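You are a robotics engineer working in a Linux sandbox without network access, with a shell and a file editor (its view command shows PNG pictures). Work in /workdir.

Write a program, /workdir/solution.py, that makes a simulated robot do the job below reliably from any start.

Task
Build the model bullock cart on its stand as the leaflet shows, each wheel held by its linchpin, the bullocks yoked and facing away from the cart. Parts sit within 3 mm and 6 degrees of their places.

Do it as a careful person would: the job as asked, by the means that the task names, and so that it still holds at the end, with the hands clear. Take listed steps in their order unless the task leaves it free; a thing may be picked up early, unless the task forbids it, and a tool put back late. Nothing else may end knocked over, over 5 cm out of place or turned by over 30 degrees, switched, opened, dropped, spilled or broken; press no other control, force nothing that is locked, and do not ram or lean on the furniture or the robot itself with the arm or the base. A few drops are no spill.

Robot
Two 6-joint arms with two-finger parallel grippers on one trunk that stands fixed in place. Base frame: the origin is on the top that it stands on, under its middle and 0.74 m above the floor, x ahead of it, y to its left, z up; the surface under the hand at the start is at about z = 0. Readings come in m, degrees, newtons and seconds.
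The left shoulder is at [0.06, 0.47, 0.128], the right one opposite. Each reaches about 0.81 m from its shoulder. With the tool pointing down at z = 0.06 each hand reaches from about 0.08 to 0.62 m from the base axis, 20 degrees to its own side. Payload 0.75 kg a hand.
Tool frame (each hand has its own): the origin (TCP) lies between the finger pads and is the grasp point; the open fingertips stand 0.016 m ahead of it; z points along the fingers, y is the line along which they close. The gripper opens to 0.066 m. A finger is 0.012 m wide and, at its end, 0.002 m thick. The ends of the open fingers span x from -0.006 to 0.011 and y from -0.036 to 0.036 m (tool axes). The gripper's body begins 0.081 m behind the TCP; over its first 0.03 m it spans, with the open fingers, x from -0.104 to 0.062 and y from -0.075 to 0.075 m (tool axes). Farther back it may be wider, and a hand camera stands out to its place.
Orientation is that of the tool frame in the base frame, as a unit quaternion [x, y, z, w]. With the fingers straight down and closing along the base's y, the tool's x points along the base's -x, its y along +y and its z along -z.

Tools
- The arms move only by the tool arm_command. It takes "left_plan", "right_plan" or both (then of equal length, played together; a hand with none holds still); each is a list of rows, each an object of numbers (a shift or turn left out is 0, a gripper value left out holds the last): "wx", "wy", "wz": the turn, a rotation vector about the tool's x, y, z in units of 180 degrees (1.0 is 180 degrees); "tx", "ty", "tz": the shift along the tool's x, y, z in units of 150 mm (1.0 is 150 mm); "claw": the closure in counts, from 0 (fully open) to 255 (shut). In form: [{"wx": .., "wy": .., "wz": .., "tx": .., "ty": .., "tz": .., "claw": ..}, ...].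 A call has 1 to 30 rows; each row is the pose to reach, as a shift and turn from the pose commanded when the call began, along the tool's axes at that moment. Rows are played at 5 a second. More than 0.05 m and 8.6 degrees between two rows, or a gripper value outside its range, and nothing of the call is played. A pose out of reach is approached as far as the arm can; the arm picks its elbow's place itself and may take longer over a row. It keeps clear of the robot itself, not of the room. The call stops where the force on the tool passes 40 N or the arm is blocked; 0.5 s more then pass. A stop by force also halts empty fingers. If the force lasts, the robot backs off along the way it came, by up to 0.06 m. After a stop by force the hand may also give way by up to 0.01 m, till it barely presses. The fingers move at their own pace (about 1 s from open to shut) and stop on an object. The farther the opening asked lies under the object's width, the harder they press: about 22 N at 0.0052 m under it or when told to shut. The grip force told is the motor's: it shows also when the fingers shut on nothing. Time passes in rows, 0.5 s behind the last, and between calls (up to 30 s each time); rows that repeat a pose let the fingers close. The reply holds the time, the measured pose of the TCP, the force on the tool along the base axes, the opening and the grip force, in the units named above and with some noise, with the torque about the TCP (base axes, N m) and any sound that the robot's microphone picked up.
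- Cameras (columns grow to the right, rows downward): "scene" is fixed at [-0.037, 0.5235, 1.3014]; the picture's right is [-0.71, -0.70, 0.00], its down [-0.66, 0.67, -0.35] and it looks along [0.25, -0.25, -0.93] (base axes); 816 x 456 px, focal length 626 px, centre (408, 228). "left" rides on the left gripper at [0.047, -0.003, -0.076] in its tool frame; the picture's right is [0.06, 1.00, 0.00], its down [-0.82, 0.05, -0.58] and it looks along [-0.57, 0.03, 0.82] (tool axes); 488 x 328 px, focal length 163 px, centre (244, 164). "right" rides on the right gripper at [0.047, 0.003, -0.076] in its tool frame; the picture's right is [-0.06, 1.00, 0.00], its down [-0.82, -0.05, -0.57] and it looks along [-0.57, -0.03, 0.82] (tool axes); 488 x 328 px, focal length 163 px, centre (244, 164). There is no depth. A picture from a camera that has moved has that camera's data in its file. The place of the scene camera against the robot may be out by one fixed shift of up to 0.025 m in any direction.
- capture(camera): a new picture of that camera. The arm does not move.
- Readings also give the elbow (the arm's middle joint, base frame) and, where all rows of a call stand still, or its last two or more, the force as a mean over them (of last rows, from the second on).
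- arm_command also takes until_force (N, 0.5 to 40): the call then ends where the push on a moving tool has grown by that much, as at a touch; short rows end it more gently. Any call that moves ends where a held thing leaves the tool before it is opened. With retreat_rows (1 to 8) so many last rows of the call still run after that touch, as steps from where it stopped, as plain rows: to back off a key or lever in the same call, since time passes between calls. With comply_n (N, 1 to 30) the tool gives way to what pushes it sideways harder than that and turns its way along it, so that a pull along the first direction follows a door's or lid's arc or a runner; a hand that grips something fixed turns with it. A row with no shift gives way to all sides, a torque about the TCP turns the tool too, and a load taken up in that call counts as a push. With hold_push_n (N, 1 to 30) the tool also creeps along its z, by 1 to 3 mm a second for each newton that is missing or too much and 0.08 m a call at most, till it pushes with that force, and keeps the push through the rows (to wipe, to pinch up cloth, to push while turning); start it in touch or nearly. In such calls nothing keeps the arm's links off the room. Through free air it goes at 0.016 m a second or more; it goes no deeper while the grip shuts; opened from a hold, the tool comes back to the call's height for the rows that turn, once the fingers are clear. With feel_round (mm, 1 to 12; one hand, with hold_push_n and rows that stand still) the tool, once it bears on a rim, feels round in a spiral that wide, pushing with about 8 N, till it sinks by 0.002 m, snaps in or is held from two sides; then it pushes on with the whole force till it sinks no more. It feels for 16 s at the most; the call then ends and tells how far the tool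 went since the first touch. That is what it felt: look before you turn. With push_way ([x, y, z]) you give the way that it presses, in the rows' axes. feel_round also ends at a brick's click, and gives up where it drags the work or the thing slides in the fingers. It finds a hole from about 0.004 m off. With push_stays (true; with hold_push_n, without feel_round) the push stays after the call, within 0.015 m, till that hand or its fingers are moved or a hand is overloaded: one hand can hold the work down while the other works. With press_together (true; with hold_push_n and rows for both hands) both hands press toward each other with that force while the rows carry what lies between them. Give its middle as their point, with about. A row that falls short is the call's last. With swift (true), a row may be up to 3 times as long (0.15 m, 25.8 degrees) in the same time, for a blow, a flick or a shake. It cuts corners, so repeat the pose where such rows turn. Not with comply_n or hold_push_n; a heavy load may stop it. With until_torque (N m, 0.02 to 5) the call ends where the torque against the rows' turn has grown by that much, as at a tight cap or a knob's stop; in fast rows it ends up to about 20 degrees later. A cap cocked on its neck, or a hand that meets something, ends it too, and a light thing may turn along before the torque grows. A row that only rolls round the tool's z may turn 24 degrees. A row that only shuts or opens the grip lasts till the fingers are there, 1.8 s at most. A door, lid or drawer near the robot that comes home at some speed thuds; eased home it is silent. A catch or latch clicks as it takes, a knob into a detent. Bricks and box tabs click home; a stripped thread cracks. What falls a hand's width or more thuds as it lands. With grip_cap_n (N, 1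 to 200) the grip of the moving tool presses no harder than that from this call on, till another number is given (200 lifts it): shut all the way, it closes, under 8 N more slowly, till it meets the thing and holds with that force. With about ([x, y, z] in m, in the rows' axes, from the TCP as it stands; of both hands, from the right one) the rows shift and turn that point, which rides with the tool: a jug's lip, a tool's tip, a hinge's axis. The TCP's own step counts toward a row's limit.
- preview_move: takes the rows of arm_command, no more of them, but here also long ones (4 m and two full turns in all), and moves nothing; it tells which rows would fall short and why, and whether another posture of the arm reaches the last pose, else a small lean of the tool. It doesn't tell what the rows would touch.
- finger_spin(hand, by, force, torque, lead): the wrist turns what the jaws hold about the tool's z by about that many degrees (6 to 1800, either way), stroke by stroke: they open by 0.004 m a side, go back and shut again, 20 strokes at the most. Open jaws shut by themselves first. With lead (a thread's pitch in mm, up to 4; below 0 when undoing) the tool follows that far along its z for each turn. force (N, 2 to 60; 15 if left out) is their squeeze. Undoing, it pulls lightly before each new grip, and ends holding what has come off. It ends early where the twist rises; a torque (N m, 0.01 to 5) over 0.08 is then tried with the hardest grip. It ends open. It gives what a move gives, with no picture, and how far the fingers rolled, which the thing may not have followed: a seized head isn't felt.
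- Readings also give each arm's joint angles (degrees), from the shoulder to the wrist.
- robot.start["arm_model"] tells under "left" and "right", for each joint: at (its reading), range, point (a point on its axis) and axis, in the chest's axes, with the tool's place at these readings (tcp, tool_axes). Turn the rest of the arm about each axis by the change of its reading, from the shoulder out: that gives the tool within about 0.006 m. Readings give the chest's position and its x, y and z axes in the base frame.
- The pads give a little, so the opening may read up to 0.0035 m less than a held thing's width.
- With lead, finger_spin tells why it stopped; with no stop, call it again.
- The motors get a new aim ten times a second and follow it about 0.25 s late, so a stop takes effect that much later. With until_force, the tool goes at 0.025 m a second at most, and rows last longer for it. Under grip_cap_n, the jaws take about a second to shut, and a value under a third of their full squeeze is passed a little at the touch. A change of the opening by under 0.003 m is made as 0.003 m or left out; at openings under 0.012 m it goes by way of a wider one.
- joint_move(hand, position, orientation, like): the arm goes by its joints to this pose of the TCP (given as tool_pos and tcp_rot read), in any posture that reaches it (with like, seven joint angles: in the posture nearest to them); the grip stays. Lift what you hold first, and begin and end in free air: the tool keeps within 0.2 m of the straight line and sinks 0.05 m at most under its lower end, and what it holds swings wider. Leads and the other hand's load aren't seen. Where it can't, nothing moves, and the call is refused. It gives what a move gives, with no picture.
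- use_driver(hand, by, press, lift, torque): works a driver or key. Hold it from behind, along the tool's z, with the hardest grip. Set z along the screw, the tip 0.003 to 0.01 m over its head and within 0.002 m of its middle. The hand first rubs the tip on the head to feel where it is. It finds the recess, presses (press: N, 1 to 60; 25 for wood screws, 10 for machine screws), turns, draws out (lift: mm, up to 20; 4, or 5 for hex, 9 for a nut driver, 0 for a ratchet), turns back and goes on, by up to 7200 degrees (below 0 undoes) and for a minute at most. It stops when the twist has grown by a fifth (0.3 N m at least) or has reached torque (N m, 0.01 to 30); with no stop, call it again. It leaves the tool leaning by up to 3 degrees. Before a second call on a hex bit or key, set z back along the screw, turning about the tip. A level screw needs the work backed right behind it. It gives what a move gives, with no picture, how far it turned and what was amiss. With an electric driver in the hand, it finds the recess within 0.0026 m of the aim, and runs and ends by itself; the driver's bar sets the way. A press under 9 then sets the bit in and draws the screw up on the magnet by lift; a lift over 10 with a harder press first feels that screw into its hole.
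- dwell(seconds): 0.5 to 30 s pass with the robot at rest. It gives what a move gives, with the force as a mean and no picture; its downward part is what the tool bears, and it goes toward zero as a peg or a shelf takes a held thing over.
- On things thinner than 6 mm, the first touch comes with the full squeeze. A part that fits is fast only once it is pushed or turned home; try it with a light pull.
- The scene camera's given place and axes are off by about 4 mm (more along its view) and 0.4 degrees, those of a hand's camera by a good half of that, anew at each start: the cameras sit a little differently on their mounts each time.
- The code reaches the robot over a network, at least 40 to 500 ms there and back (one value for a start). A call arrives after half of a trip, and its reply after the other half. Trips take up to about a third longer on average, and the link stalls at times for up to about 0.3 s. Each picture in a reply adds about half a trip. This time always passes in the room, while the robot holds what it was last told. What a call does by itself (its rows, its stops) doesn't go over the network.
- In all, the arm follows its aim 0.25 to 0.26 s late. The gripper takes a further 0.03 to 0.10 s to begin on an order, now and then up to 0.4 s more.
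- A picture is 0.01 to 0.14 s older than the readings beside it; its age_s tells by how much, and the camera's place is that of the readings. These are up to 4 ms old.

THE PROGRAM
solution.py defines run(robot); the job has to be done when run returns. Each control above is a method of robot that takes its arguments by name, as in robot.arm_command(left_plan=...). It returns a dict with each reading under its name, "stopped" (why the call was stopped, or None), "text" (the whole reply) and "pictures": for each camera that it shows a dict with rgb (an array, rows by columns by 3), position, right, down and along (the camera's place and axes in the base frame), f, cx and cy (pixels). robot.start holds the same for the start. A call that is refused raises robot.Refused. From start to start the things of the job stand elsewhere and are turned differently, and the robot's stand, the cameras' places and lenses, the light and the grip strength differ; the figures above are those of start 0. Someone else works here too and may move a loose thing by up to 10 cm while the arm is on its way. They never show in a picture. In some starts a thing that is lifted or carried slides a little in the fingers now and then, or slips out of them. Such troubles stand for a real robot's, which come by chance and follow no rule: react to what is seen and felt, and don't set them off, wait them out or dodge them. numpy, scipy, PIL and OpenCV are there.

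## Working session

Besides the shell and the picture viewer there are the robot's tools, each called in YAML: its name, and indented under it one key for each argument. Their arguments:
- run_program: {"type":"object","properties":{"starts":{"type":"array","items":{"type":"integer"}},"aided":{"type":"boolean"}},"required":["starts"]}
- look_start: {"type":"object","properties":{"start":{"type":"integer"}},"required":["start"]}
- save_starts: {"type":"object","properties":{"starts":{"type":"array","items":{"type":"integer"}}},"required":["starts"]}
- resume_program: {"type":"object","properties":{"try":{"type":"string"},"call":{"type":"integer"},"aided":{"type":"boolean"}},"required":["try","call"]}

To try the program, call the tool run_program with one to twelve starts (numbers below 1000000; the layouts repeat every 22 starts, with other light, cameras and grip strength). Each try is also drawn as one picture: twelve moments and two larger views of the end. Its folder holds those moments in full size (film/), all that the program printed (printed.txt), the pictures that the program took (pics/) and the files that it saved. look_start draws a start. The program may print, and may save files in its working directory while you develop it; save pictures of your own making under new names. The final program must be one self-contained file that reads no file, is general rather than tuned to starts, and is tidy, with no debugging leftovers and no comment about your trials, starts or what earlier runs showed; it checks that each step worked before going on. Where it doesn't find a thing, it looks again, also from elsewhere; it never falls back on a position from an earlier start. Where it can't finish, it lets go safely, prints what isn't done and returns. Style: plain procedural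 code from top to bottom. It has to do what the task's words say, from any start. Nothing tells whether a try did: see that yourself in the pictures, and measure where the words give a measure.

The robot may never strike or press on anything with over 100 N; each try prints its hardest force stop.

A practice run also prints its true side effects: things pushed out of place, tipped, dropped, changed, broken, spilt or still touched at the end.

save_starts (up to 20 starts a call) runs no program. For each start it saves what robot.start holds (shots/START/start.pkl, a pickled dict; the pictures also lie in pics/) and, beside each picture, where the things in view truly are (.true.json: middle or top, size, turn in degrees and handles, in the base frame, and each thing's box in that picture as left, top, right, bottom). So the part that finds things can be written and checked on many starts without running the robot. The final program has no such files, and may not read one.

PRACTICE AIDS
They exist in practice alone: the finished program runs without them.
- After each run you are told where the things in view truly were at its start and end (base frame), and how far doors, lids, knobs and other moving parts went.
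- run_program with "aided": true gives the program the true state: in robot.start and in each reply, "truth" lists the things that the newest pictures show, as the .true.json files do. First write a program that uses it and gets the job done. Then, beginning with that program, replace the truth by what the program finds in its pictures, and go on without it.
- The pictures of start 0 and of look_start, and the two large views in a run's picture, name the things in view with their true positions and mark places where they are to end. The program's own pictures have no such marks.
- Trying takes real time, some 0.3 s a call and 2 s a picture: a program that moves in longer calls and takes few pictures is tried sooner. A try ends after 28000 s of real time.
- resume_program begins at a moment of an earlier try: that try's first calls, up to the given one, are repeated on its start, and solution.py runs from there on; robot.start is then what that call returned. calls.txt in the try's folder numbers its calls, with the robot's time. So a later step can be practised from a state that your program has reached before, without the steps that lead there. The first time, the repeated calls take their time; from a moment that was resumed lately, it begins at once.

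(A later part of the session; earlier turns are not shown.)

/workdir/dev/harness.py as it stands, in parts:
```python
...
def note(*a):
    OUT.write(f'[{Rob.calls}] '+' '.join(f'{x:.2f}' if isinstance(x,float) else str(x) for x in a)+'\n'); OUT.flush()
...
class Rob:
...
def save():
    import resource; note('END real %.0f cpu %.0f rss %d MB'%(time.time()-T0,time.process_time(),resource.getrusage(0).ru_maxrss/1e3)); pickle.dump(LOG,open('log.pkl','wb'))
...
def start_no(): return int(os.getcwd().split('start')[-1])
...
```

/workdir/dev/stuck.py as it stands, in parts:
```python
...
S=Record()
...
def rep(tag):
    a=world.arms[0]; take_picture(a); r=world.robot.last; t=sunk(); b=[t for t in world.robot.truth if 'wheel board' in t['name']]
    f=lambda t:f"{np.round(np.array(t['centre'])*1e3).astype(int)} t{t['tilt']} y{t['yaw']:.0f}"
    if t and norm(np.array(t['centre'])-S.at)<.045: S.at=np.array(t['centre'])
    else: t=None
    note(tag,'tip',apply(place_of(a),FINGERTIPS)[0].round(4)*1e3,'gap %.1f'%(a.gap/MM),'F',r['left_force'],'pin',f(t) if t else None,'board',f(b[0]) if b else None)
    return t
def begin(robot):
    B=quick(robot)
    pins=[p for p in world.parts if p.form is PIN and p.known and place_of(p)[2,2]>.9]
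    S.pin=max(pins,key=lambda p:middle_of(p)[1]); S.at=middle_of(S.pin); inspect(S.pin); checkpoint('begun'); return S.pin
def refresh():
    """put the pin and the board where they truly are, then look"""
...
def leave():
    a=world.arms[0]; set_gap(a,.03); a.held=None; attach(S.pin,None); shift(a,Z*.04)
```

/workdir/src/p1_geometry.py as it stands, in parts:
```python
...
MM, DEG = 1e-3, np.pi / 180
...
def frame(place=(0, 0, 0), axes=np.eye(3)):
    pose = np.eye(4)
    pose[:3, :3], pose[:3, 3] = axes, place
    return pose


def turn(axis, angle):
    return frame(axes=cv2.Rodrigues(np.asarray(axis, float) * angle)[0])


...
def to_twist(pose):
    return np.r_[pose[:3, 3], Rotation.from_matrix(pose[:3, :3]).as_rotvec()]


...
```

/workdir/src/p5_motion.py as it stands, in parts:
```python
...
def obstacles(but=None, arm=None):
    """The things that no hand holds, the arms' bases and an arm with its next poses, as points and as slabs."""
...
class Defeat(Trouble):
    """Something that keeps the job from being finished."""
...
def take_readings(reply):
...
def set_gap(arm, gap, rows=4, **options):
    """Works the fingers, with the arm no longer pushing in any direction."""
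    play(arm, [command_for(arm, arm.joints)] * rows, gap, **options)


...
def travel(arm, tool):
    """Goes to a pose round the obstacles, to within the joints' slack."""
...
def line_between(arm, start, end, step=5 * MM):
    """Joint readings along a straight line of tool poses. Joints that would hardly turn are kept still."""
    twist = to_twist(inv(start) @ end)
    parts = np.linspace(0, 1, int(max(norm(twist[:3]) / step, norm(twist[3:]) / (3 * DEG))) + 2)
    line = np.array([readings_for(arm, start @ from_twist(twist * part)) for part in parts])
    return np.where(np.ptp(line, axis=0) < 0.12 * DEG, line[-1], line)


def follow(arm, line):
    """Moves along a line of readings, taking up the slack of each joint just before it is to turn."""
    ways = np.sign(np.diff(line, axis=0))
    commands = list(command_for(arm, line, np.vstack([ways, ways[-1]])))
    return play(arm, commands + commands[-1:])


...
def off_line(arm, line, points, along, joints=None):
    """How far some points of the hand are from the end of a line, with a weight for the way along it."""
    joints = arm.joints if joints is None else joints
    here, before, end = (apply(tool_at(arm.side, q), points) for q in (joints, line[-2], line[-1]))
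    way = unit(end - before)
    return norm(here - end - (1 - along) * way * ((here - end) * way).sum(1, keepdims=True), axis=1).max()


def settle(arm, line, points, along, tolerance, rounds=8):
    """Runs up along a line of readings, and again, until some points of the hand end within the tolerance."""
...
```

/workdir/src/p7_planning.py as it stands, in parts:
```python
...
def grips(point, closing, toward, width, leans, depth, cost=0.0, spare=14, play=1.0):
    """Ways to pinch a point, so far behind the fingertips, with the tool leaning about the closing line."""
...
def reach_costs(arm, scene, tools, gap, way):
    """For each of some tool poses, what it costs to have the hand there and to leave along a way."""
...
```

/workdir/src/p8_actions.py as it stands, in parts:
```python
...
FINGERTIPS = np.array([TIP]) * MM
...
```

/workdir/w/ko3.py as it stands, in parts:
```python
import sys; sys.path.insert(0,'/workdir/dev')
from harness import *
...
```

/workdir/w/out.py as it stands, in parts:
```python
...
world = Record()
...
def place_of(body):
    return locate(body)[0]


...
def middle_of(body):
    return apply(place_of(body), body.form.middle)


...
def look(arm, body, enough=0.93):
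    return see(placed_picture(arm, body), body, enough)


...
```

```bash
cd /workdir; cat >> dev/stuck.py <<'EOF'
def axes_of_board(sign=1):
    bx=place_of(world.landmarks[1])[:3,0]; bx=bx*np.sign(bx[0])*sign; return bx,np.cross(Z,bx)
def foot(sign=1):
    bx,by=axes_of_board(sign); return frame(np.r_[middle_of(S.pin)[:2],.014],np.c_[bx,by,Z])
def best(tools,gap,way=Z*.028):
    a=world.arms[0]; c=reach_costs(a,obstacles(),np.array(tools),gap,way); note('costs',np.sort(c)[:4]); assert np.isfinite(c.min()); return tools[c.argmin()]
def reach(rel,gap,way=Z*.028):
    """bring the open hand to a pose given in the frame of the pin's foot"""
    a=world.arms[0]; pin=S.pin; T=lambda o:frame(way*o)@foot()@rel
    set_gap(a,gap); travel(a,T(1.3)); look(a,pin); settle(a,line_between(a,T(1.3),T(.8)),FINGERTIPS,.6,1.5*MM,3); look(a,pin)
    for _ in range(3):
        line=line_between(a,T(.9),T(0))
        if off_line(a,line,FINGERTIPS,.8)<.9*MM: break
        settle(a,line,FINGERTIPS,.8,.7*MM,5); look(a,pin)
    note('at',to_twist(inv(T(0))@place_of(a))*U6,place_of(a)[:3,:3].T.ravel())
def choose(rels,gap,way=Z*.028):
    a=world.arms[0]; c=reach_costs(a,obstacles(),foot()@np.array(rels),gap,way); note('costs',np.sort(c)[:4]); return rels[c.argmin()]
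def wait(s): r=world.robot.dwell(seconds=s); take_readings(r)
EOF
cat > solution.py <<'EOF'
import sys; sys.path.insert(0,'/workdir/dev')
from stuck import *
def lift(n=6,step=3,pause=4):
    a=world.arms[0]; here=place_of(a)
    for k in range(1,n+1):
        follow(a,line_between(a,frame(Z*MM*step*(k-1))@here,frame(Z*MM*step*k)@here,3*MM)); wait(pause)
        if not rep(f'lift {k*step}'): break
    wait(20); rep('hang')
    follow(a,line_between(a,place_of(a),frame(Z*.004)@here)); rep('down'); leave(); rep('left')
def deep(closing,cap):
    a=world.arms[0]
    rel=choose([g.tool for g in grips((0,0,10),closing,-Z,12,[0,10,-10],7)],.021)
    reach(rel,.021); rep('before'); set_gap(a,0,6,grip_cap_n=cap); rep('shut'); lift()
def collar(gap,cap):
    a=world.arms[0]
    rels=[turn(Z,d*DEG)@g.tool for d in range(0,360,15) for g in grips((0,0,z),Y,-Z,5.5,[lean],dep) ] if 0 else [turn(Z,d*DEG)@g.tool for d in range(0,360,15) for lean in (50,54,58) for g in grips((0,0,7),Y,-Z,5.5,[lean],2.5)]
    rel=choose(rels,.016)
    reach(rel,.016); rep('before'); set_gap(a,gap,6,grip_cap_n=cap); rep('shut'); lift()
def main(robot):
    n=start_no()
    if n==41:
        _c=lib.checkpoint
        def cp(t=''):
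            _c(t)
            if Rob.calls>230 or 'done' in t: raise Defeat('enough')
        lib.checkpoint=cp
        return lib.run(Rob(robot))
    begin(robot)
    try: {14:lambda:deep(X,200),21:lambda:deep(Y,200),8:lambda:deep(Y,8),36:lambda:collar(0,200),43:lambda:collar(.007,200),30:lambda:collar(0,6)}[n]()
    except Setback as e: note('SETBACK',e); refresh()
def run(robot):
  try: main(robot)
  finally: save()
EOF
```

```text
(no output)
```

run_program:
  starts: [41,14,21,8,36,43,30]
  aided: true

```text
start 41: the program ran to its end; ended at 164 s after 93 calls; force stops 0; side effects: none; picture: runs/040_start41/film.png
truly, at the start (base frame, m): cart stand middle [0.335, 0.202, 0.04], turned -85.0 degrees; cart wheel middle [0.405, 0.525, 0.044], turned 0.0 degrees; brass linchpin middle [0.235, 0.595, 0.006], turned 81.0 degrees; cart side rail middle [0.394, -0.1, 0.026], turned -82.0 degrees; cart wheel middle [0.405, 0.45, 0.044], turned 0.0 degrees; brass linchpin middle [0.186, 0.409, 0.006], turned 178.0 degrees; cart side rail middle [0.402, -0.154, 0.026], turned -82.0 degrees; white toy bullock middle [0.394, 0.37, 0.047], turned -90.0 degrees; black toy bullock middle [0.386, -0.04, 0.047], turned -82.0 degrees; cart bed middle [0.313, 0.015, 0.035], turned -82.0 degrees; cart yoke middle [0.246, -0.125, 0.027], turned -82.0 degrees; green peg doll middle [0.194, 0.527, 0.021], turned 45.0 degrees; cart body board middle [0.319, -0.064, 0.011], turned -82.0 degrees; green cloth middle [0.388, -0.278, 0.024], its own corners [[0.388, -0.267, 0.001], [0.304, -0.326, 0.002], [0.439, -0.246, 0.033], [0.515, -0.295, 0.001]], 17% lying open; cart leaflet middle [0.6, 0.165, 0.133], turned -90.0 degrees; yellow plug middle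 [0.259, -0.392, 0.02], turned -90.0 degrees
truly, at the end (base frame, m): cart stand middle [0.335, 0.202, 0.04], turned -85.0 degrees; cart wheel middle [0.403, 0.165, 0.057], turned -175.0 degrees; brass linchpin middle [0.235, 0.595, 0.006], turned 81.0 degrees; cart side rail middle [0.394, -0.1, 0.026], turned -82.0 degrees; cart wheel middle [0.405, 0.45, 0.044], turned 0.0 degrees; brass linchpin middle [0.186, 0.409, 0.006], turned 178.0 degrees; cart side rail middle [0.402, -0.154, 0.026], turned -82.0 degrees; white toy bullock middle [0.394, 0.37, 0.047], turned -90.0 degrees; black toy bullock middle [0.386, -0.04, 0.047], turned -82.0 degrees; cart bed middle [0.313, 0.015, 0.035], turned -82.0 degrees; cart yoke middle [0.246, -0.125, 0.027], turned -82.0 degrees; green peg doll middle [0.194, 0.527, 0.021], turned 45.0 degrees; yellow plug middle [0.259, -0.434, 0.02], turned -90.0 degrees; yellow plug middle [0.259, -0.392, 0.02], turned -90.0 degrees; green plug middle [0.259, -0.476, 0.02], turned -90.0 degrees; green plug middle [0.259, -0.518, 0.02], turned -90.0 degrees
Stopped: enough
Not in place: right wheel, left linchpin, right linchpin, white bullock, black bullock, bed, left rail, right rail, doll, yoke

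start 14: the program ran to its end; ended at 109 s after 56 calls; force stops 0; side effects: none; picture: runs/040_start14/film.png
truly, at the start (base frame, m): cart stand middle [0.327, 0.197, 0.04], turned -91.0 degrees; cart wheel middle [0.393, 0.521, 0.044], turned 1.0 degrees; brass linchpin middle [0.236, 0.608, 0.006], turned -137.0 degrees; cart side rail middle [0.403, -0.085, 0.026], turned -88.0 degrees; cart wheel middle [0.394, 0.446, 0.044], turned 1.0 degrees; brass linchpin middle [0.217, 0.465, 0.02], turned 97.0 degrees; cart side rail middle [0.406, -0.14, 0.026], turned -88.0 degrees; white toy bullock middle [0.384, 0.366, 0.047], turned -89.0 degrees; black toy bullock middle [0.401, -0.025, 0.047], turned -88.0 degrees; cart bed middle [0.333, 0.037, 0.035], turned -88.0 degrees; cart yoke middle [0.254, -0.096, 0.027], turned -88.0 degrees; green peg doll middle [0.254, 0.395, 0.025], turned -89.0 degrees; cart body board middle [0.332, -0.043, 0.011], turned -88.0 degrees; green cloth middle [0.388, -0.278, 0.024], its own corners [[0.388, -0.267, 0.001], [0.304, -0.326, 0.002], [0.439, -0.246, 0.033], [0.515, -0.295, 0.001]], 17% lying open; cart leaflet middle [0.61, 0.19, 0.133], turned -90.0 degrees; cart wheel board middle [0.334, 0.445, 0.007], turned -89.0 degrees
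truly, at the end (base frame, m): cart stand middle [0.327, 0.197, 0.04], turned -91.0 degrees; cart wheel middle [0.391, 0.512, 0.044], turned -177.0 degrees; brass linchpin middle [0.236, 0.608, 0.006], turned -137.0 degrees; cart side rail middle [0.403, -0.085, 0.026], turned -88.0 degrees; cart wheel middle [0.396, 0.438, 0.044], turned 4.0 degrees; brass linchpin middle [0.219, 0.449, 0.02], turned 99.0 degrees; cart side rail middle [0.406, -0.14, 0.026], turned -88.0 degrees; white toy bullock middle [0.389, 0.358, 0.047], turned -86.0 degrees; black toy bullock middle [0.401, -0.025, 0.047], turned -88.0 degrees; cart bed middle [0.333, 0.037, 0.035], turned -88.0 degrees; cart yoke middle [0.254, -0.096, 0.027], turned -88.0 degrees; green peg doll middle [0.259, 0.38, 0.025], turned -95.0 degrees; cart wheel board middle [0.336, 0.434, 0.007], turned -87.0 degrees; yellow plug middle [0.259, -0.434, 0.02], turned -90.0 degrees; yellow plug middle [0.259, -0.392, 0.02], turned -90.0 degrees; green plug middle [0.259, -0.476, 0.02], turned -90.0 degrees

start 21: the program ran to its end; ended at 112 s after 55 calls; force stops 0; side effects: cart pin is still touched; picture: runs/040_start21/film.png
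truly, at the start (base frame, m): cart stand middle [0.306, 0.183, 0.04], turned -90.0 degrees; cart wheel middle [0.405, 0.525, 0.044], turned 0.0 degrees; brass linchpin middle [0.221, 0.52, 0.02], turned 51.0 degrees; cart side rail middle [0.377, -0.121, 0.026], turned -92.0 degrees; cart wheel middle [0.405, 0.45, 0.044], turned 0.0 degrees; brass linchpin middle [0.193, 0.476, 0.006], turned -12.0 degrees; cart side rail middle [0.374, -0.176, 0.026], turned -92.0 degrees; white toy bullock middle [0.394, 0.37, 0.047], turned -90.0 degrees; black toy bullock middle [0.378, -0.062, 0.047], turned -92.0 degrees; cart bed middle [0.316, 0.006, 0.035], turned -92.0 degrees; cart yoke middle [0.227, -0.12, 0.027], turned -92.0 degrees; green peg doll middle [0.251, 0.627, 0.021], turned -111.0 degrees; cart body board middle [0.309, -0.074, 0.011], turned -92.0 degrees; green cloth middle [0.388, -0.278, 0.024], its own corners [[0.388, -0.267, 0.001], [0.304, -0.326, 0.002], [0.439, -0.246, 0.033], [0.515, -0.295, 0.001]], 17% lying open; cart leaflet middle [0.605, 0.209, 0.133], turned -90.0 degrees; yellow plug middle [0.259, -0.392, 0.02], turned -90.0 degrees
truly, at the end (base frame, m): cart stand middle [0.306, 0.183, 0.04], turned -90.0 degrees; cart wheel middle [0.391, 0.523, 0.044], turned -180.0 degrees; brass linchpin middle [0.205, 0.519, 0.02], turned 51.0 degrees; cart side rail middle [0.377, -0.121, 0.026], turned -92.0 degrees; cart wheel middle [0.39, 0.448, 0.044], turned 0.0 degrees; brass linchpin middle [0.171, 0.48, 0.006], turned 170.0 degrees; cart side rail middle [0.374, -0.176, 0.026], turned -92.0 degrees; white toy bullock middle [0.379, 0.369, 0.047], turned -90.0 degrees; black toy bullock middle [0.378, -0.062, 0.047], turned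 -92.0 degrees; cart bed middle [0.316, 0.006, 0.035], turned -92.0 degrees; cart yoke middle [0.227, -0.12, 0.027], turned -92.0 degrees; green peg doll middle [0.251, 0.627, 0.021], turned -111.0 degrees; cart wheel board middle [0.33, 0.449, 0.007], turned -90.0 degrees; yellow plug middle [0.259, -0.434, 0.02], turned -90.0 degrees; yellow plug middle [0.259, -0.392, 0.02], turned -90.0 degrees; green plug middle [0.259, -0.476, 0.02], turned -90.0 degrees

start 8: the program ran to its end; ended at 97 s after 46 calls; force stops 1, the hardest at 40 N; side effects: none; picture: runs/040_start8/film.png
truly, at the start (base frame, m): cart stand middle [0.313, 0.203, 0.04], turned -95.0 degrees; cart wheel middle [0.397, 0.523, 0.044], turned 1.0 degrees; brass linchpin middle [0.31, 0.524, 0.02], turned -15.0 degrees; cart side rail middle [0.4, -0.089, 0.026], turned -84.0 degrees; cart wheel middle [0.399, 0.448, 0.044], turned 1.0 degrees; brass linchpin middle [0.258, 0.465, 0.023], turned -89.0 degrees; cart side rail middle [0.406, -0.144, 0.026], turned -84.0 degrees; white toy bullock middle [0.39, 0.368, 0.047], turned -89.0 degrees; black toy bullock middle [0.393, -0.03, 0.047], turned -84.0 degrees; cart bed middle [0.322, 0.028, 0.035], turned -84.0 degrees; cart yoke middle [0.252, -0.11, 0.027], turned -84.0 degrees; green peg doll middle [0.382, 0.611, 0.021], turned -102.0 degrees; cart body board middle [0.326, -0.052, 0.011], turned -84.0 degrees; green cloth middle [0.388, -0.278, 0.024], its own corners [[0.388, -0.267, 0.001], [0.304, -0.326, 0.002], [0.439, -0.246, 0.033], [0.515, -0.295, 0.001]], 17% lying open; cart leaflet middle [0.603, 0.141, 0.133], turned -90.0 degrees; cart wheel board middle [0.339, 0.447, 0.007], turned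 -89.0 degrees
truly, at the end (base frame, m): cart stand middle [0.313, 0.203, 0.04], turned -95.0 degrees; cart wheel middle [0.413, 0.519, 0.044], turned -3.0 degrees; brass linchpin middle [0.327, 0.526, 0.02], turned -19.0 degrees; cart side rail middle [0.4, -0.089, 0.026], turned -84.0 degrees; cart wheel middle [0.409, 0.444, 0.044], turned -3.0 degrees; brass linchpin middle [0.27, 0.47, 0.023], turned -95.0 degrees; cart side rail middle [0.406, -0.144, 0.026], turned -84.0 degrees; white toy bullock middle [0.395, 0.365, 0.047], turned -93.0 degrees; black toy bullock middle [0.393, -0.03, 0.047], turned -84.0 degrees; cart bed middle [0.322, 0.028, 0.035], turned -84.0 degrees; cart yoke middle [0.252, -0.11, 0.027], turned -84.0 degrees; cart wheel board middle [0.349, 0.447, 0.007], turned -93.0 degrees; yellow plug middle [0.259, -0.434, 0.02], turned -90.0 degrees; yellow plug middle [0.259, -0.392, 0.02], turned -90.0 degrees; green plug middle [0.259, -0.476, 0.02], turned -90.0 degrees; white plug middle [0.259, 0.704, 0.02], turned -90.0 degrees

start 36: the program ran to its end; ended at 112 s after 56 calls; force stops 0; side effects: none; picture: runs/040_start36/film.png
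truly, at the start (base frame, m): cart stand middle [0.327, 0.197, 0.04], turned -91.0 degrees; cart wheel middle [0.393, 0.521, 0.044], turned 1.0 degrees; cart side rail middle [0.403, -0.085, 0.026], turned -88.0 degrees; cart wheel middle [0.394, 0.446, 0.044], turned 1.0 degrees; brass linchpin middle [0.217, 0.465, 0.02], turned 97.0 degrees; cart side rail middle [0.406, -0.14, 0.026], turned -88.0 degrees; white toy bullock middle [0.384, 0.366, 0.047], turned -89.0 degrees; black toy bullock middle [0.401, -0.025, 0.047], turned -88.0 degrees; cart bed middle [0.333, 0.037, 0.035], turned -88.0 degrees; cart yoke middle [0.254, -0.096, 0.027], turned -88.0 degrees; green peg doll middle [0.254, 0.395, 0.025], turned -89.0 degrees; cart body board middle [0.332, -0.043, 0.011], turned -88.0 degrees; green cloth middle [0.388, -0.278, 0.024], its own corners [[0.388, -0.267, 0.001], [0.304, -0.326, 0.002], [0.439, -0.246, 0.033], [0.515, -0.295, 0.001]], 17% lying open; cart leaflet middle [0.61, 0.19, 0.133], turned -90.0 degrees; yellow plug middle [0.259, -0.392, 0.02], turned -90.0 degrees; cart wheel board middle [0.334, 0.445, 0.007], turned -89.0 degrees
truly, at the end (base frame, m): cart stand middle [0.327, 0.197, 0.04], turned -91.0 degrees; cart side rail middle [0.403, -0.085, 0.026], turned -88.0 degrees; brass linchpin middle [0.211, 0.453, 0.02], turned 86.0 degrees; cart side rail middle [0.406, -0.14, 0.026], turned -88.0 degrees; white toy bullock middle [0.381, 0.358, 0.047], turned -88.0 degrees; black toy bullock middle [0.401, -0.025, 0.047], turned -88.0 degrees; cart bed middle [0.333, 0.037, 0.035], turned -88.0 degrees; cart yoke middle [0.254, -0.096, 0.027], turned -88.0 degrees; green peg doll middle [0.25, 0.383, 0.025], turned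 -76.0 degrees; cart wheel board middle [0.328, 0.435, 0.007], turned -88.0 degrees; yellow plug middle [0.259, -0.434, 0.02], turned -90.0 degrees; yellow plug middle [0.259, -0.392, 0.02], turned -90.0 degrees; green plug middle [0.259, -0.476, 0.02], turned -90.0 degrees; green plug middle [0.259, -0.518, 0.02], turned -90.0 degrees; narrow lead board middle [0.355, -0.455, 0.007], turned -90.0 degrees; yellow lead middle [0.381, -0.413, 0.016]

start 43: the program ran to its end; ended at 106 s after 55 calls; force stops 0; side effects: cart pin is still touched; picture: runs/040_start43/film.png
truly, at the start (base frame, m): cart stand middle [0.306, 0.183, 0.04], turned -90.0 degrees; cart wheel middle [0.405, 0.525, 0.044], turned 0.0 degrees; brass linchpin middle [0.221, 0.52, 0.02], turned 51.0 degrees; cart side rail middle [0.377, -0.122, 0.026], turned -92.0 degrees; cart wheel middle [0.405, 0.45, 0.044], turned 0.0 degrees; brass linchpin middle [0.193, 0.476, 0.006], turned -12.0 degrees; cart side rail middle [0.374, -0.177, 0.026], turned -92.0 degrees; white toy bullock middle [0.394, 0.37, 0.047], turned -90.0 degrees; black toy bullock middle [0.378, -0.062, 0.047], turned -92.0 degrees; cart bed middle [0.316, 0.006, 0.035], turned -92.0 degrees; cart yoke middle [0.227, -0.12, 0.027], turned -92.0 degrees; green peg doll middle [0.251, 0.627, 0.021], turned -111.0 degrees; cart body board middle [0.308, -0.074, 0.011], turned -92.0 degrees; green cloth middle [0.388, -0.278, 0.024], its own corners [[0.387, -0.268, 0.001], [0.304, -0.326, 0.002], [0.439, -0.246, 0.033], [0.515, -0.295, 0.001]], 17% lying open; cart leaflet middle [0.606, 0.209, 0.133], turned -90.0 degrees; yellow plug middle [0.259, -0.392, 0.02], turned -90.0 degrees
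truly, at the end (base frame, m): cart stand middle [0.306, 0.183, 0.04], turned -90.0 degrees; cart wheel middle [0.398, 0.526, 0.044], turned 177.0 degrees; brass linchpin middle [0.215, 0.53, 0.02], turned 48.0 degrees; cart side rail middle [0.377, -0.122, 0.026], turned -92.0 degrees; cart wheel middle [0.395, 0.451, 0.044], turned -3.0 degrees; brass linchpin middle [0.169, 0.479, 0.006], turned 175.0 degrees; cart side rail middle [0.374, -0.177, 0.026], turned -92.0 degrees; white toy bullock middle [0.381, 0.372, 0.047], turned -93.0 degrees; black toy bullock middle [0.378, -0.062, 0.047], turned -92.0 degrees; cart bed middle [0.316, 0.006, 0.035], turned -92.0 degrees; cart yoke middle [0.227, -0.12, 0.027], turned -92.0 degrees; green peg doll middle [0.251, 0.627, 0.021], turned -111.0 degrees; cart wheel board middle [0.335, 0.454, 0.007], turned -93.0 degrees; yellow plug middle [0.259, -0.434, 0.02], turned -90.0 degrees; yellow plug middle [0.259, -0.392, 0.02], turned -90.0 degrees; green plug middle [0.259, -0.476, 0.02], turned -90.0 degrees

start 30: the program ran to its end; ended at 107 s after 54 calls; force stops 0; side effects: none; picture: runs/040_start30/film.png
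truly, at the start (base frame, m): cart stand middle [0.313, 0.203, 0.04], turned -95.0 degrees; cart wheel middle [0.397, 0.523, 0.044], turned 1.0 degrees; brass linchpin middle [0.31, 0.524, 0.02], turned -15.0 degrees; cart side rail middle [0.4, -0.089, 0.026], turned -84.0 degrees; cart wheel middle [0.399, 0.448, 0.044], turned 1.0 degrees; brass linchpin middle [0.258, 0.465, 0.023], turned -89.0 degrees; cart side rail middle [0.406, -0.144, 0.026], turned -84.0 degrees; white toy bullock middle [0.39, 0.368, 0.047], turned -89.0 degrees; black toy bullock middle [0.393, -0.03, 0.047], turned -84.0 degrees; cart bed middle [0.322, 0.028, 0.035], turned -84.0 degrees; cart yoke middle [0.252, -0.11, 0.027], turned -84.0 degrees; green peg doll middle [0.382, 0.611, 0.021], turned -102.0 degrees; cart body board middle [0.326, -0.052, 0.011], turned -84.0 degrees; green cloth middle [0.388, -0.278, 0.024], its own corners [[0.388, -0.267, 0.001], [0.304, -0.326, 0.002], [0.439, -0.246, 0.033], [0.515, -0.295, 0.001]], 17% lying open; cart leaflet middle [0.603, 0.141, 0.133], turned -90.0 degrees; yellow plug middle [0.259, -0.392, 0.02], turned -90.0 degrees
truly, at the end (base frame, m): cart stand middle [0.313, 0.203, 0.04], turned -95.0 degrees; cart wheel middle [0.396, 0.524, 0.044], turned -4.0 degrees; brass linchpin middle [0.31, 0.532, 0.02], turned -10.0 degrees; cart side rail middle [0.4, -0.089, 0.026], turned -84.0 degrees; cart wheel middle [0.391, 0.449, 0.044], turned -4.0 degrees; brass linchpin middle [0.253, 0.477, 0.023], turned -105.0 degrees; cart side rail middle [0.406, -0.144, 0.026], turned -84.0 degrees; white toy bullock middle [0.375, 0.37, 0.047], turned -94.0 degrees; black toy bullock middle [0.393, -0.03, 0.047], turned -84.0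 degrees; cart bed middle [0.322, 0.028, 0.035], turned -84.0 degrees; cart yoke middle [0.252, -0.11, 0.027], turned -84.0 degrees; green peg doll middle [0.382, 0.611, 0.021], turned -102.0 degrees; cart wheel board middle [0.331, 0.452, 0.007], turned -94.0 degrees; yellow plug middle [0.259, -0.434, 0.02], turned -90.0 degrees; yellow plug middle [0.259, -0.392, 0.02], turned -90.0 degrees; green plug middle [0.259, -0.476, 0.02], turned -90.0 degrees
```

```bash
cd /workdir; cat > w/s.sh <<'EOF'
for r in "$@"; do echo "== $r"; grep -E " tip |!!|SETB|\] at |^\[[0-9]+\] #" runs/$r/notes.txt | sed -e 's/  */ /g' -e 's/F \[[^]]*, \([^],]*\)\]/Fz \1/' -e 's/!! arm_command stopped/!!/' | cut -c1-${W:-125}; done
EOF
sh w/s.sh 040_start14 040_start21 040_start8 040_start36 040_start43 040_start30
```

```text
== 040_start14
[27] at [ 0.56 -0.04 -0.33 0.13 0. 0.08] [ 0.02 -0.98 -0.17 -1. -0.02 -0. -0. 0.17 -0.98]
[28] before tip [216.2 465.1 17.3] gap 21.7 Fz 4.6 pin [217 465 20] t0 y97 board [334 445 7] t0 y-89
[30] shut tip [216. 465.2 16.9] gap 10.9 Fz 0.1 pin [217 465 20] t1 y97 board [333 445 7] t0 y-89
[33] lift 3 tip [217.3 466. 21.5] gap 10.9 Fz -2.9 pin [219 462 20] t1 y97 board [335 442 7] t0 y-89
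[36] lift 6 tip [217.6 465.5 23.8] gap 0.0 Fz -3.4 pin [219 449 20] t1 y99 board [336 434 7] t0 y-87
[37] !! in row 1 (left hand): the held thing left the tool; the commanded pose is now the measured one t: 57.4 left joints al
[40] lift 9 tip [218. 465.9 23.9] gap 0.0 Fz 0.1 pin [219 449 20] t1 y99 board [336 434 7] t0 y-87
[43] lift 12 tip [216.6 464.9 29.2] gap 0.0 Fz -5.8 pin [219 449 20] t1 y99 board [336 434 7] t0 y-87
[46] lift 15 tip [217.4 464.8 32.4] gap 0.0 Fz -5.9 pin [219 449 20] t1 y99 board [336 434 7] t0 y-87
[49] lift 18 tip [216.9 465.6 35.2] gap 0.0 Fz -4.0 pin [219 449 20] t1 y99 board [336 434 7] t0 y-87
[51] hang tip [218.1 465. 36.5] gap 0.0 Fz -1.5 pin [219 449 20] t1 y99 board [336 434 7] t0 y-87
[53] down tip [215.9 466.8 22.1] gap 0.0 Fz 4.6 pin [219 449 20] t1 y99 board [336 434 7] t0 y-87
[56] left tip [216.4 467.6 63. ] gap 30.1 Fz -5.2 pin [219 449 20] t1 y99 board [336 434 7] t0 y-87
== 040_start21
[26] at [-0.05 -0.38 0.26 -0.04 -0.1 0.04] [-1. 0. -0. 0. 1. 0. 0. 0. -1.]
[27] before tip [226.5 517. 16.7] gap 21.6 Fz 4.9 pin [221 520 20] t0 y51 board [345 450 7] t0 y-90
[29] shut tip [225.8 516.8 15.8] gap 10.9 Fz 0.7 pin [221 520 20] t0 y51 board [345 450 7] t0 y-90
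[32] lift 3 tip [225.3 517.5 18. ] gap 10.5 Fz -5.1 pin [219 521 20] t1 y51 board [343 450 7] t0 y-90
[35] lift 6 tip [225.7 517.4 21.7] gap 11.5 Fz -7.7 pin [217 521 20] t2 y50 board [339 448 7] t0 y-91
[38] lift 9 tip [227.7 517.4 26.5] gap 0.0 Fz -3.5 pin [208 520 19] t1 y50 board [332 449 7] t0 y-90
[39] !! in row 1 (left hand): the held thing left the tool; the commanded pose is now the measured one t: 64.5 left joints al
[42] lift 12 tip [227.8 517.8 26.8] gap 0.0 Fz -0.2 pin [209 520 20] t1 y51 board [332 449 7] t0 y-90
[45] lift 15 tip [226.9 517.9 31.4] gap 0.0 Fz -4.3 pin [208 520 20] t0 y51 board [331 449 7] t0 y-90
[48] lift 18 tip [226.2 517.6 34.3] gap 0.0 Fz -6.8 pin [207 520 20] t1 y51 board [331 449 7] t0 y-90
[50] hang tip [227.6 518.3 35.8] gap 0.0 Fz -3.0 pin [207 520 20] t1 y51 board [331 449 7] t0 y-90
[52] down tip [225.4 517.4 19.5] gap 0.0 Fz 5.5 pin [205 519 20] t1 y51 board [330 449 7] t0 y-90
[55] left tip [225.4 518.3 56.9] gap 30.0 Fz -6.5 pin [205 519 20] t1 y51 board [330 449 7] t0 y-90
== 040_start8
[25] at [-0.59 0.3 0.12 0.05 -0.09 0.16] [-1. -0. -0. -0. 1. -0. 0. -0. -1.]
[26] before tip [323.4 522.7 16.9] gap 21.5 Fz 5.1 pin [310 524 20] t2 y-15 board [339 447 7] t0 y-89
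[28] shut tip [322.3 522.8 16.7] gap 11.8 Fz 0.8 pin [310 525 20] t1 y-15 board [339 447 7] t0 y-89
[31] lift 3 tip [321.8 524.1 20.2] gap 12.0 Fz -6.3 pin [313 526 20] t1 y-16 board [341 448 7] t0 y-90
[32] !! in row 3 (left hand): the held thing left the tool; the commanded pose is now the measured one t: 54.6 left joints al
[35] lift 6 tip [321.8 523.7 24.1] gap 0.0 Fz -2.1 pin [325 526 20] t1 y-19 board [349 447 7] t0 y-93
[38] lift 9 tip [323.4 524.1 26.9] gap 0.0 Fz -5.7 pin None board [349 447 7] t0 y-93
[40] hang tip [325. 524.1 29. ] gap 0.0 Fz -2.2 pin None board [349 447 7] t0 y-93
[41] !! in row 4 (left hand): the force on the tool passed its limit at 40 N (the readings are from after the stop); the comm
[43] down tip [321.7 523. 23. ] gap 0.0 Fz -2.5 pin [327 526 20] t1 y-19 board [349 447 7] t0 y-93
[46] left tip [320.6 523.4 62.2] gap 30.0 Fz -8.6 pin [327 526 20] t1 y-19 board [349 447 7] t0 y-93
== 040_start36
[27] at [ 0.13 0.56 -0.02 0.14 -0.08 0.2 ] [ 0.31 0.56 -0.77 0.87 -0.49 0. -0.37 -0.67 -0.64]
[28] before tip [216.1 462.2 19.3] gap 16.1 Fz 10.3 pin [217 465 20] t1 y97 board [334 445 7] t0 y-89
[30] shut tip [215.6 462.2 19.3] gap 10.6 Fz 6.5 pin [218 465 20] t0 y97 board [334 445 7] t0 y-89
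[33] lift 3 tip [215.5 462.9 22.3] gap 10.6 Fz -4.1 pin [216 464 20] t0 y96 board [333 443 7] t0 y-90
[36] lift 6 tip [215.4 463.3 25.6] gap 10.6 Fz -4.4 pin [215 461 20] t0 y96 board [331 440 7] t0 y-90
[39] lift 9 tip [215.3 463.5 29. ] gap 0.0 Fz -5.7 pin [211 453 20] t1 y98 board [328 436 7] t0 y-88
[40] !! in row 1 (left hand): the held thing left the tool; the commanded pose is now the measured one t: 66.0 left joints al
[43] lift 12 tip [215.5 463.8 29. ] gap 0.0 Fz -2.5 pin [211 453 20] t1 y86 board [328 436 7] t0 y-88
[46] lift 15 tip [214.7 463. 33.7] gap 0.0 Fz -5.7 pin [211 453 20] t1 y86 board [328 435 7] t0 y-88
[49] lift 18 tip [214.6 462.8 38. ] gap 0.0 Fz -5.2 pin [211 453 20] t1 y86 board [328 435 7] t0 y-88
[51] hang tip [215.6 463.3 38.9] gap 0.0 Fz -2.8 pin [211 453 20] t1 y86 board [328 435 7] t0 y-88
[53] down tip [216.4 462.6 22. ] gap 0.0 Fz 3.5 pin None board [328 435 7] t0 y-88
[56] left tip [216.7 463.1 61.4] gap 30.0 Fz -7.2 pin [211 453 20] t1 y86 board [328 435 7] t0 y-88
== 040_start43
[26] at [ 0.11 -0.04 0.48 0.12 0.1 0.09] [ 0.32 -0.56 -0.76 -0.87 -0.5 -0. -0.38 0.66 -0.64]
[27] before tip [224.3 519.1 19. ] gap 15.9 Fz 4.9 pin [221 520 20] t0 y51 board [345 450 7] t0 y-90
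[29] shut tip [223.7 519.6 18.7] gap 11.7 Fz 0.4 pin [220 520 20] t0 y51 board [344 450 7] t0 y-90
[32] lift 3 tip [222.8 520.2 22. ] gap 10.9 Fz -6.4 pin [220 520 20] t1 y51 board [344 450 7] t0 y-90
[35] lift 6 tip [223.4 519.8 25.3] gap 10.7 Fz -4.0 pin [219 521 20] t0 y50 board [342 449 7] t0 y-91
[38] lift 9 tip [224. 519.6 28.2] gap 10.9 Fz -1.0 pin [219 524 20] t0 y50 board [340 450 7] t0 y-91
[41] lift 12 tip [223.6 519.7 30.7] gap 7.0 Fz -4.3 pin [215 531 20] t0 y48 board [336 454 7] t0 y-93
[42] !! in row 1 (left hand): the held thing left the tool; the commanded pose is now the measured one t: 67.2 left joints al
[45] lift 15 tip [223.5 519.7 30.8] gap 7.0 Fz -2.2 pin [215 531 20] t1 y48 board [336 454 7] t0 y-93
[48] lift 18 tip [222.8 519.7 36.5] gap 7.0 Fz -5.3 pin [215 531 20] t0 y48 board [336 454 7] t0 y-93
[50] hang tip [223.6 519.7 37.9] gap 7.0 Fz -1.8 pin [215 531 20] t0 y48 board [336 454 7] t0 y-93
[52] down tip [223.6 519.6 22.7] gap 7.2 Fz 4.4 pin [215 530 20] t0 y48 board [335 454 7] t0 y-93
[55] left tip [222.1 519.2 62.3] gap 30.0 Fz -7.1 pin [215 530 20] t1 y48 board [335 454 7] t0 y-93
== 040_start30
[25] at [ 0.31 -0.1 -0.61 0.11 -0.34 0.29] [ 0. 0.64 -0.77 1. -0. 0. -0. -0.77 -0.64]
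[26] before tip [321.9 520.8 19.6] gap 15.8 Fz 4.2 pin [310 524 20] t2 y-15 board [339 447 7] t0 y-89
[28] shut tip [321.7 520.3 19.4] gap 11.2 Fz -0.2 pin [310 525 20] t0 y-10 board [338 448 7] t0 y-89
[31] lift 3 tip [321.2 520.7 23.3] gap 11.9 Fz -0.5 pin [309 525 20] t1 y-5 board [337 447 7] t0 y-89
[34] lift 6 tip [321.2 521.6 26.1] gap 11.9 Fz -4.1 pin [309 525 20] t1 y-6 board [336 447 7] t0 y-90
[37] lift 9 tip [322.2 520.1 29.2] gap 11.9 Fz -3.0 pin [310 527 19] t1 y-7 board [335 448 7] t0 y-91
[40] lift 12 tip [321.5 520.8 32.1] gap 11.9 Fz -3.7 pin [309 529 20] t1 y-8 board [333 450 7] t0 y-92
[43] lift 15 tip [321.6 521. 35. ] gap 11.6 Fz -3.2 pin [309 528 20] t0 y-9 board [332 448 7] t0 y-93
[46] lift 18 tip [322. 520.8 39.7] gap 0.0 Fz -1.5 pin [309 532 20] t1 y-10 board [331 452 7] t0 y-94
[48] hang tip [322.8 521.9 41.1] gap 0.0 Fz 0.5 pin [310 532 20] t2 y-10 board [331 452 7] t0 y-94
[49] !! in row 1 (left hand): the held thing left the tool; the commanded pose is now the measured one t: 101.2 left joints a
[51] down tip [323. 522. 41.2] gap 0.0 Fz -0.2 pin [310 532 20] t2 y-9 board [331 452 7] t0 y-94
[54] left tip [323.6 522.9 79.2] gap 30.0 Fz -8.2 pin [310 532 20] t2 y-10 board [331 452 7] t0 y-94
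```

```bash
cd /workdir; for r in 029_start14 030_start21 032_start14 033_start14 034_start14; do echo "#### $r"; sed -n '3,40p' runs/$r/solution.py | grep -v "^def run\|^  try: main\|^  finally" | cut -c1-210; done | head -110
```

```text
#### 029_start14
def tilt(closing,axis,angles):
    a=world.arms[0]; pin=S.pin
    close_on(a,pin,hover((0,0,26),closing,-Z,0,6),Z*28*MM); here=place_of(a); c=apply(place_of(pin),(0,0,.0127)); last=0
    for d in angles:
        go([about(c,axis,x)@here for x in np.linspace(last,d,5)[1:]]); last=d; rep(f'tilt {d}')
    leave(); refresh()
def twist():
    a=world.arms[0]; pin=S.pin
    close_on(a,pin,hover((0,0,26),Y,-Z,0,6),Z*28*MM); here=frame(Z*.014)@place_of(a); c=middle_of(pin)
    go([here]); rep('lifted')
    for k in range(4):
        go([about(c,Z,d)@here for d in np.r_[0:45:7.5,45:-45:-7.5,-45:1:7.5]]); rep('twist')
    leave(); refresh()
def main(robot):
    begin(robot)
    steps={21:[lambda:tilt(X,Y,(10,20,30,40,0)),lambda:tilt(Y,X,(10,20,30,40,0))],14:[twist,lambda:tilt(Y,X,(-20,-40,0)),lambda:tilt(X,Y,(20,40,0))]}[start_no()%22]
    for s in steps:
        try: s()
        except Setback as e: note('SETBACK',e); refresh()
#### 030_start21
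def sweep(step=4,gap=7,h=10):
    a=world.arms[0]; pin=S.pin; bx=place_of(world.landmarks[1])[:3,0]; bx=bx*np.sign(bx[0]); by=np.cross(Z,bx)
    foot=np.r_[middle_of(pin)[:2],.014]
    def tool(s,up=0): return frame(foot+bx*s*MM+Z*(h+up)*MM,np.c_[-bx,by,-Z])@frame(-np.array([-1.4,0,15.7])*MM)
    set_gap(a,gap*MM); travel(a,tool(-14,30)); look(a,pin); foot=np.r_[middle_of(pin)[:2],.014]
    settle(a,line_between(a,tool(-14,25),tool(-14)),FINGERTIPS,1,.7*MM,4); rep('before')
    for s in range(-4,26,step):
        follow(a,line_between(a,place_of(a),tool(s),2*MM)); rep(f'sweep {s}')
    shift(a,Z*.04); refresh()
def main(robot):
    begin(robot)
    try: sweep()
    except Setback as e: note('SETBACK',e); refresh()
#### 032_start14
def axes(sign=1):
    bx=place_of(world.landmarks[1])[:3,0]; bx=bx*np.sign(bx[0])*sign; return np.c_[bx,np.cross(Z,bx),Z]
def scissor(sign=1):
    a=world.arms[0]; pin=S.pin; A=axes(sign)
    def tool(x,z,s,up=0):
        foot=frame(np.r_[middle_of(pin)[:2],.014],A)
        c=np.array([36-x,0,-z]); u=unit(c); ahead=np.cross(Y,u)
        return foot@frame(np.array([(36+x)/2,0,z/2+up])*MM,np.c_[np.cross(s*u,ahead),s*u,ahead])@frame(-TIP*MM),norm(c)*MM
    s=min(SIDES,key=lambda s:strain(a,tool(-12,18,s)[0]))
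    set_gap(a,tool(-12,18,s)[1]); travel(a,tool(-12,18,s,28)[0]); look(a,pin)
    settle(a,line_between(a,tool(-12,18,s,25)[0],tool(-12,18,s,3)[0]),FINGERTIPS,1,.7*MM,4); look(a,pin); rep('before')
    rows=[]
    for x,z in [(-12,18)]*3+[p for p in ((-8,18),(-4,18),(0,18.5),(4,18.5),(8,18),(12,16),(15,14),(18,12),(21,10)) for _ in range(3)]:
        t,g=tool(x,z,s,3); rows+=plan_for(a,[command_for(a,readings_for(a,t))],g)['left_plan']
    r=world.robot.arm_command(left_plan=rows,hold_push_n=15,push_way=(-place_of(a)[2,:3]).tolist()); take_readings(r); note(r['text'][:300]); rep('after'); renew_command(a)
    set_gap(a,.04); shift(a,Z*.04); refresh()
def couple(sign=1):
    a=world.arms[0]; pin=S.pin; A=axes(sign)
    grip=hover((0,0,24),A[:,0],-Z,0,8,11.5,6)
    close_on(a,pin,grip,Z*28*MM); here=place_of(a); c=np.r_[middle_of(pin)[:2],.014]+A[:,0]*.003
    go([frame(Z*x*.00006)@about(c,A[:,1],x)@here for x in np.linspace(0,45,7)[1:]],gap=None); rep('tilted')
    set_gap(a,.024); a.held=None; attach(pin,None); shift(a,-place_of(a)[:3,2]*.035); t=rep('left')
    for k in range(3):
        th=t['tilt']*DEG
        if t['tilt']>80: break
        foot=np.r_[np.array(t['centre'])[:2],.014]-A[:,0]*5.8*MM*np.sin(th)
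        x=22*np.sin(th)+.5
        def tool(up): return frame(foot+A[:,0]*x*MM+Z*up*MM,np.c_[-A[:,0],A[:,1],-Z])@frame(-TIP*MM)
        set_gap(a,.006); travel(a,tool(45)); settle(a,line_between(a,tool(45),tool(28)),FINGERTIPS,1,.7*MM,4); rep('over')
        r=world.robot.arm_command(left_plan=[dict()]*20,hold_push_n=20); take_readings(r); note(r['text'][:200]); rep('pressed'); renew_command(a)
        shift(a,Z*.03); set_gap(a,.03); t=rep('up')
def main(robot):
    begin(robot)
    try: (scissor if start_no()<22 else couple)()
    except Setback as e: note('SETBACK',e); refresh()
#### 033_start14
def axes(sign=1):
    bx=place_of(world.landmarks[1])[:3,0]; bx=bx*np.sign(bx[0])*sign; return np.c_[bx,np.cross(Z,bx),Z]
def scissor(sign=1,push=10):
    a=world.arms[0]; pin=S.pin; A=axes(sign); u=apply(turn(Y,22*DEG),X); ahead=np.cross(Y,u)
    def tool(g,s,up=0):
        foot=frame(np.r_[middle_of(pin)[:2],.014],A)
        return foot@frame((40*X+up*Z-u*g/2)*MM,np.c_[np.cross(s*u,ahead),s*u,ahead])@frame(-TIP*MM)
    s=min(SIDES,key=lambda s:strain(a,tool(56,s)))
    set_gap(a,.056); travel(a,tool(56,s,28)); look(a,pin)
    settle(a,line_between(a,tool(56,s,25),tool(56,s,3)),FINGERTIPS,1,.7*MM,4); look(a,pin); rep('before')
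    for gaps in ((56,52,48,44),(44,40,36),(36,32,28,24)):
        rows=[dict(ty=s*(gaps[0]-g)/2/150,claw=round(255*(1-g/66))) for g in gaps for _ in range(4)]
        r=world.robot.arm_command(left_plan=rows,hold_push_n=push,push_way=(-place_of(a)[2,:3]).tolist()); take_readings(r); rep(f'after {gaps[-1]}')
    renew_command(a)
    shift(a,Z*.04); set_gap(a,.04); refresh()
def main(robot):
    begin(robot)
    try: scissor(-1 if start_no()%22==8 else 1)
    except Setback as e: note('SETBACK',e); refresh()
#### 034_start14
def axes(sign=1):
    bx=place_of(world.landmarks[1])[:3,0]; bx=bx*np.sign(bx[0])*sign; return np.c_[bx,np.cross(Z,bx),Z]
def scissor(sign=1,push=7):
    a=world.arms[0]; pin=S.pin; A=axes(sign); u=apply(turn(Y,22*DEG),X); ahead=np.cross(Y,u)
    def tool(g,s,up=0):
        foot=frame(np.r_[middle_of(pin)[:2],.014],A)
        return foot@frame((40*X+up*Z-u*g/2)*MM,np.c_[np.cross(s*u,ahead),s*u,ahead])@frame(-TIP*MM)
    s=min(SIDES,key=lambda s:strain(a,tool(56,s)))
    set_gap(a,.056); travel(a,tool(56,s,28)); look(a,pin)
    settle(a,line_between(a,tool(56,s,25),tool(56,s,3)),FINGERTIPS,1,.7*MM,4); look(a,pin); note('est',middle_of(pin)/MM); rep('before')
    fw=A[:,0]@place_of(a)[:3,:3]
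    for gaps in ((56,52,48,44),(44,40,36),(36,32,28,24)):
        rows=[dict(zip(('tx','ty','tz'),(fw*(gaps[0]-g)/2/150).tolist()),claw=round(255*(1-g/66))) for g in gaps for _ in range(5)]
        r=world.robot.arm_command(left_plan=rows,hold_push_n=push,push_way=(-place_of(a)[2,:3]).tolist()); take_readings(r); rep(f'after {gaps[-1]}')
    renew_command(a)
    shift(a,Z*.04); set_gap(a,.04); refresh()
def fork(sign=1,lean=40):
    a=world.arms[0]; pin=S.pin; A=axes(sign); R=(turn(Y,lean*DEG)@turn(Y,np.pi))[:3,:3]
    def tool(x,z): return foot@frame(np.array([x,0,z])*MM,R)@frame(-np.array([-1.4,0,15.7])*MM)
```

```bash
cd /workdir; W=110 sh w/s.sh 029_start14 030_start21 033_start14 033_start8 034_start14 034_start21 | grep -v '!!' | sed -e 's/board \[\([0-9]*\) \([0-9]*\) 7\] t0/B \1 \2/'
```

```text
== 029_start14
[27] at grip [ 0.37 0.11 -0.07 -0.02 -0.15 -0.16]
[30] lifted tip [211.5 465.2 32. ] gap 11.8 Fz -10.0 pin [214 466 27] t2 y98 board [330 446 11] t2 y-89
[32] twist tip [213.1 463.8 33.9] gap 11.2 Fz -6.9 pin [211 465 20] t1 y97 B 327 444 y-89
[35] twist tip [214.8 464.5 34.5] gap 0.0 Fz -2.5 pin [206 455 20] t1 y99 B 323 438 y-87
[37] twist tip [214.6 464.1 34.3] gap 0.0 Fz -2.1 pin [206 455 20] t1 y87 B 323 438 y-87
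[39] twist tip [215.5 464.5 34.8] gap 0.0 Fz -0.8 pin [205 454 20] t3 y87 B 323 438 y-87
[42] refresh tip [215.8 465. 75.5] gap 30.1 Fz -6.3 pin [205 455 20] t3 y87 B 323 438 y-87
[52] at grip [ 0.44 0.16 -0.56 -0.07 -0.03 -0.27]
[55] tilt -20 tip [200.5 457.1 18.7] gap 13.3 Fz 1.5 pin [198 461 20] t2 y85 B 316 440 y-90
[58] tilt -40 tip [202.5 458.8 20.5] gap 0.0 Fz 1.6 pin [190 464 20] t1 y84 B 307 442 y-90
[60] tilt 0 tip [202. 454.6 20.2] gap 0.0 Fz 0.4 pin [189 464 20] t3 y84 B 307 442 y-90
[63] refresh tip [201.9 454.7 61.2] gap 30.1 Fz -6.5 pin [189 464 20] t2 y84 B 307 442 y-90
[71] SETBACK the left arm was stopped near its goal
[72] refresh tip [188.6 463.6 90.2] gap 21.1 Fz -5.6 pin [187 464 20] t3 y84 B 307 442 y-90
== 030_start21
[26] before tip [206.2 518. 22.6] gap 7.3 Fz 5.5 pin [221 520 20] t0 y51 B 345 450 y-90
[28] sweep -4 tip [216. 518.3 22.6] gap 7.3 Fz 1.2 pin [224 522 20] t2 y50 B 347 450 y-91
[30] sweep 0 tip [220. 518.3 23.9] gap 7.6 Fz -1.2 pin [229 523 20] t1 y50 B 351 450 y-91
[32] sweep 4 tip [223.9 518. 24.1] gap 7.6 Fz 0.7 pin [234 527 20] t2 y48 B 355 451 y-93
[34] sweep 8 tip [228.5 518. 23.9] gap 7.8 Fz 0.7 pin [238 528 20] t4 y48 B 357 451 y-93
[36] sweep 12 tip [231.5 518.2 22.8] gap 7.8 Fz 1.6 pin [241 527 20] t7 y48 B 360 450 y-93
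[38] sweep 16 tip [236.4 518.2 24.1] gap 7.6 Fz -0.6 pin [244 527 20] t12 y48 B 363 449 y-94
[40] sweep 20 tip [240. 518.4 24.5] gap 7.6 Fz 0.5 pin [246 527 20] t18 y49 B 365 449 y-94
[42] sweep 24 tip [243.9 518.4 23.6] gap 7.6 Fz -1.1 pin [250 527 20] t24 y50 B 368 448 y-94
[44] refresh tip [244. 517.8 62.6] gap 7.6 Fz -7.0 pin [250 528 20] t27 y50 B 368 448 y-94
== 033_start14
[24] before tip [229.2 465.1 27.4] gap 56.1 Fz 5.4 pin [217 465 20] t0 y97 B 334 445 y-89
[26] after 44 tip [231.6 464.9 24. ] gap 47.7 Fz 4.3 pin [218 465 20] t1 y85 B 334 445 y-89
[28] after 36 tip [232.1 465.2 22.3] gap 40.3 Fz 2.9 pin [220 464 20] t11 y85 B 336 444 y-89
[30] after 24 tip [231.1 464.5 21.3] gap 34.7 Fz 4.2 pin [223 463 20] t12 y85 B 340 443 y-89
[34] refresh tip [231.5 464.1 62.2] gap 40.6 Fz 0.5 pin [221 463 20] t20 y85 B 340 444 y-89
== 033_start8
[26] before tip [308.4 521.7 27.9] gap 56.0 Fz 5.7 pin [310 524 20] t2 y-15 B 339 447 y-89
[28] after 44 tip [310.2 522.5 23.2] gap 44.1 Fz 1.4 pin [310 524 20] t3 y-15 B 339 447 y-89
[30] after 36 tip [315.3 523.6 22.4] gap 38.2 Fz -2.4 pin [310 524 20] t3 y-15 B 339 447 y-89
[32] after 24 tip [316.5 525.5 19.5] gap 23.6 Fz 4.1 pin [308 523 20] t20 y-5 B 339 446 y-89
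[36] refresh tip [316.7 525.2 60.2] gap 40.1 Fz -1.7 pin [308 524 20] t20 y-5 B 339 446 y-89
== 034_start14
[24] before tip [229.7 465.1 27.3] gap 56.1 Fz 4.1 pin [217 465 20] t0 y97 B 334 445 y-89
[26] after 44 tip [231. 465.5 23.5] gap 44.0 Fz 0.0 pin [219 465 20] t2 y97 B 334 445 y-89
[28] after 36 tip [231.2 465.2 23.4] gap 44.0 Fz 5.1 pin [219 465 20] t2 y97 B 335 445 y-89
[30] after 24 tip [231.7 466.1 22. ] gap 36.0 Fz -0.7 pin [224 463 20] t2 y84 B 340 443 y-89
[34] refresh tip [231.5 466.5 62.4] gap 40.0 Fz -1.1 pin [225 462 20] t1 y85 B 341 443 y-89
== 034_start21
[26] before tip [238.8 517.6 27.5] gap 56.1 Fz 4.3 pin [221 520 20] t0 y51 B 345 450 y-90
[28] after 44 tip [241.1 517.3 24. ] gap 43.9 Fz 10.1 pin [222 521 20] t6 y51 B 345 450 y-90
[30] after 36 tip [242.4 517.9 24.1] gap 44.3 Fz 0.9 pin [222 521 20] t8 y51 B 345 451 y-90
[32] after 24 tip [242.8 518.2 21.8] gap 32.5 Fz 5.9 pin [229 527 20] t12 y49 B 351 452 y-92
[36] refresh tip [242.6 517.7 61.1] gap 40.3 Fz 0.8 pin [228 527 20] t22 y51 B 351 452 y-92
```

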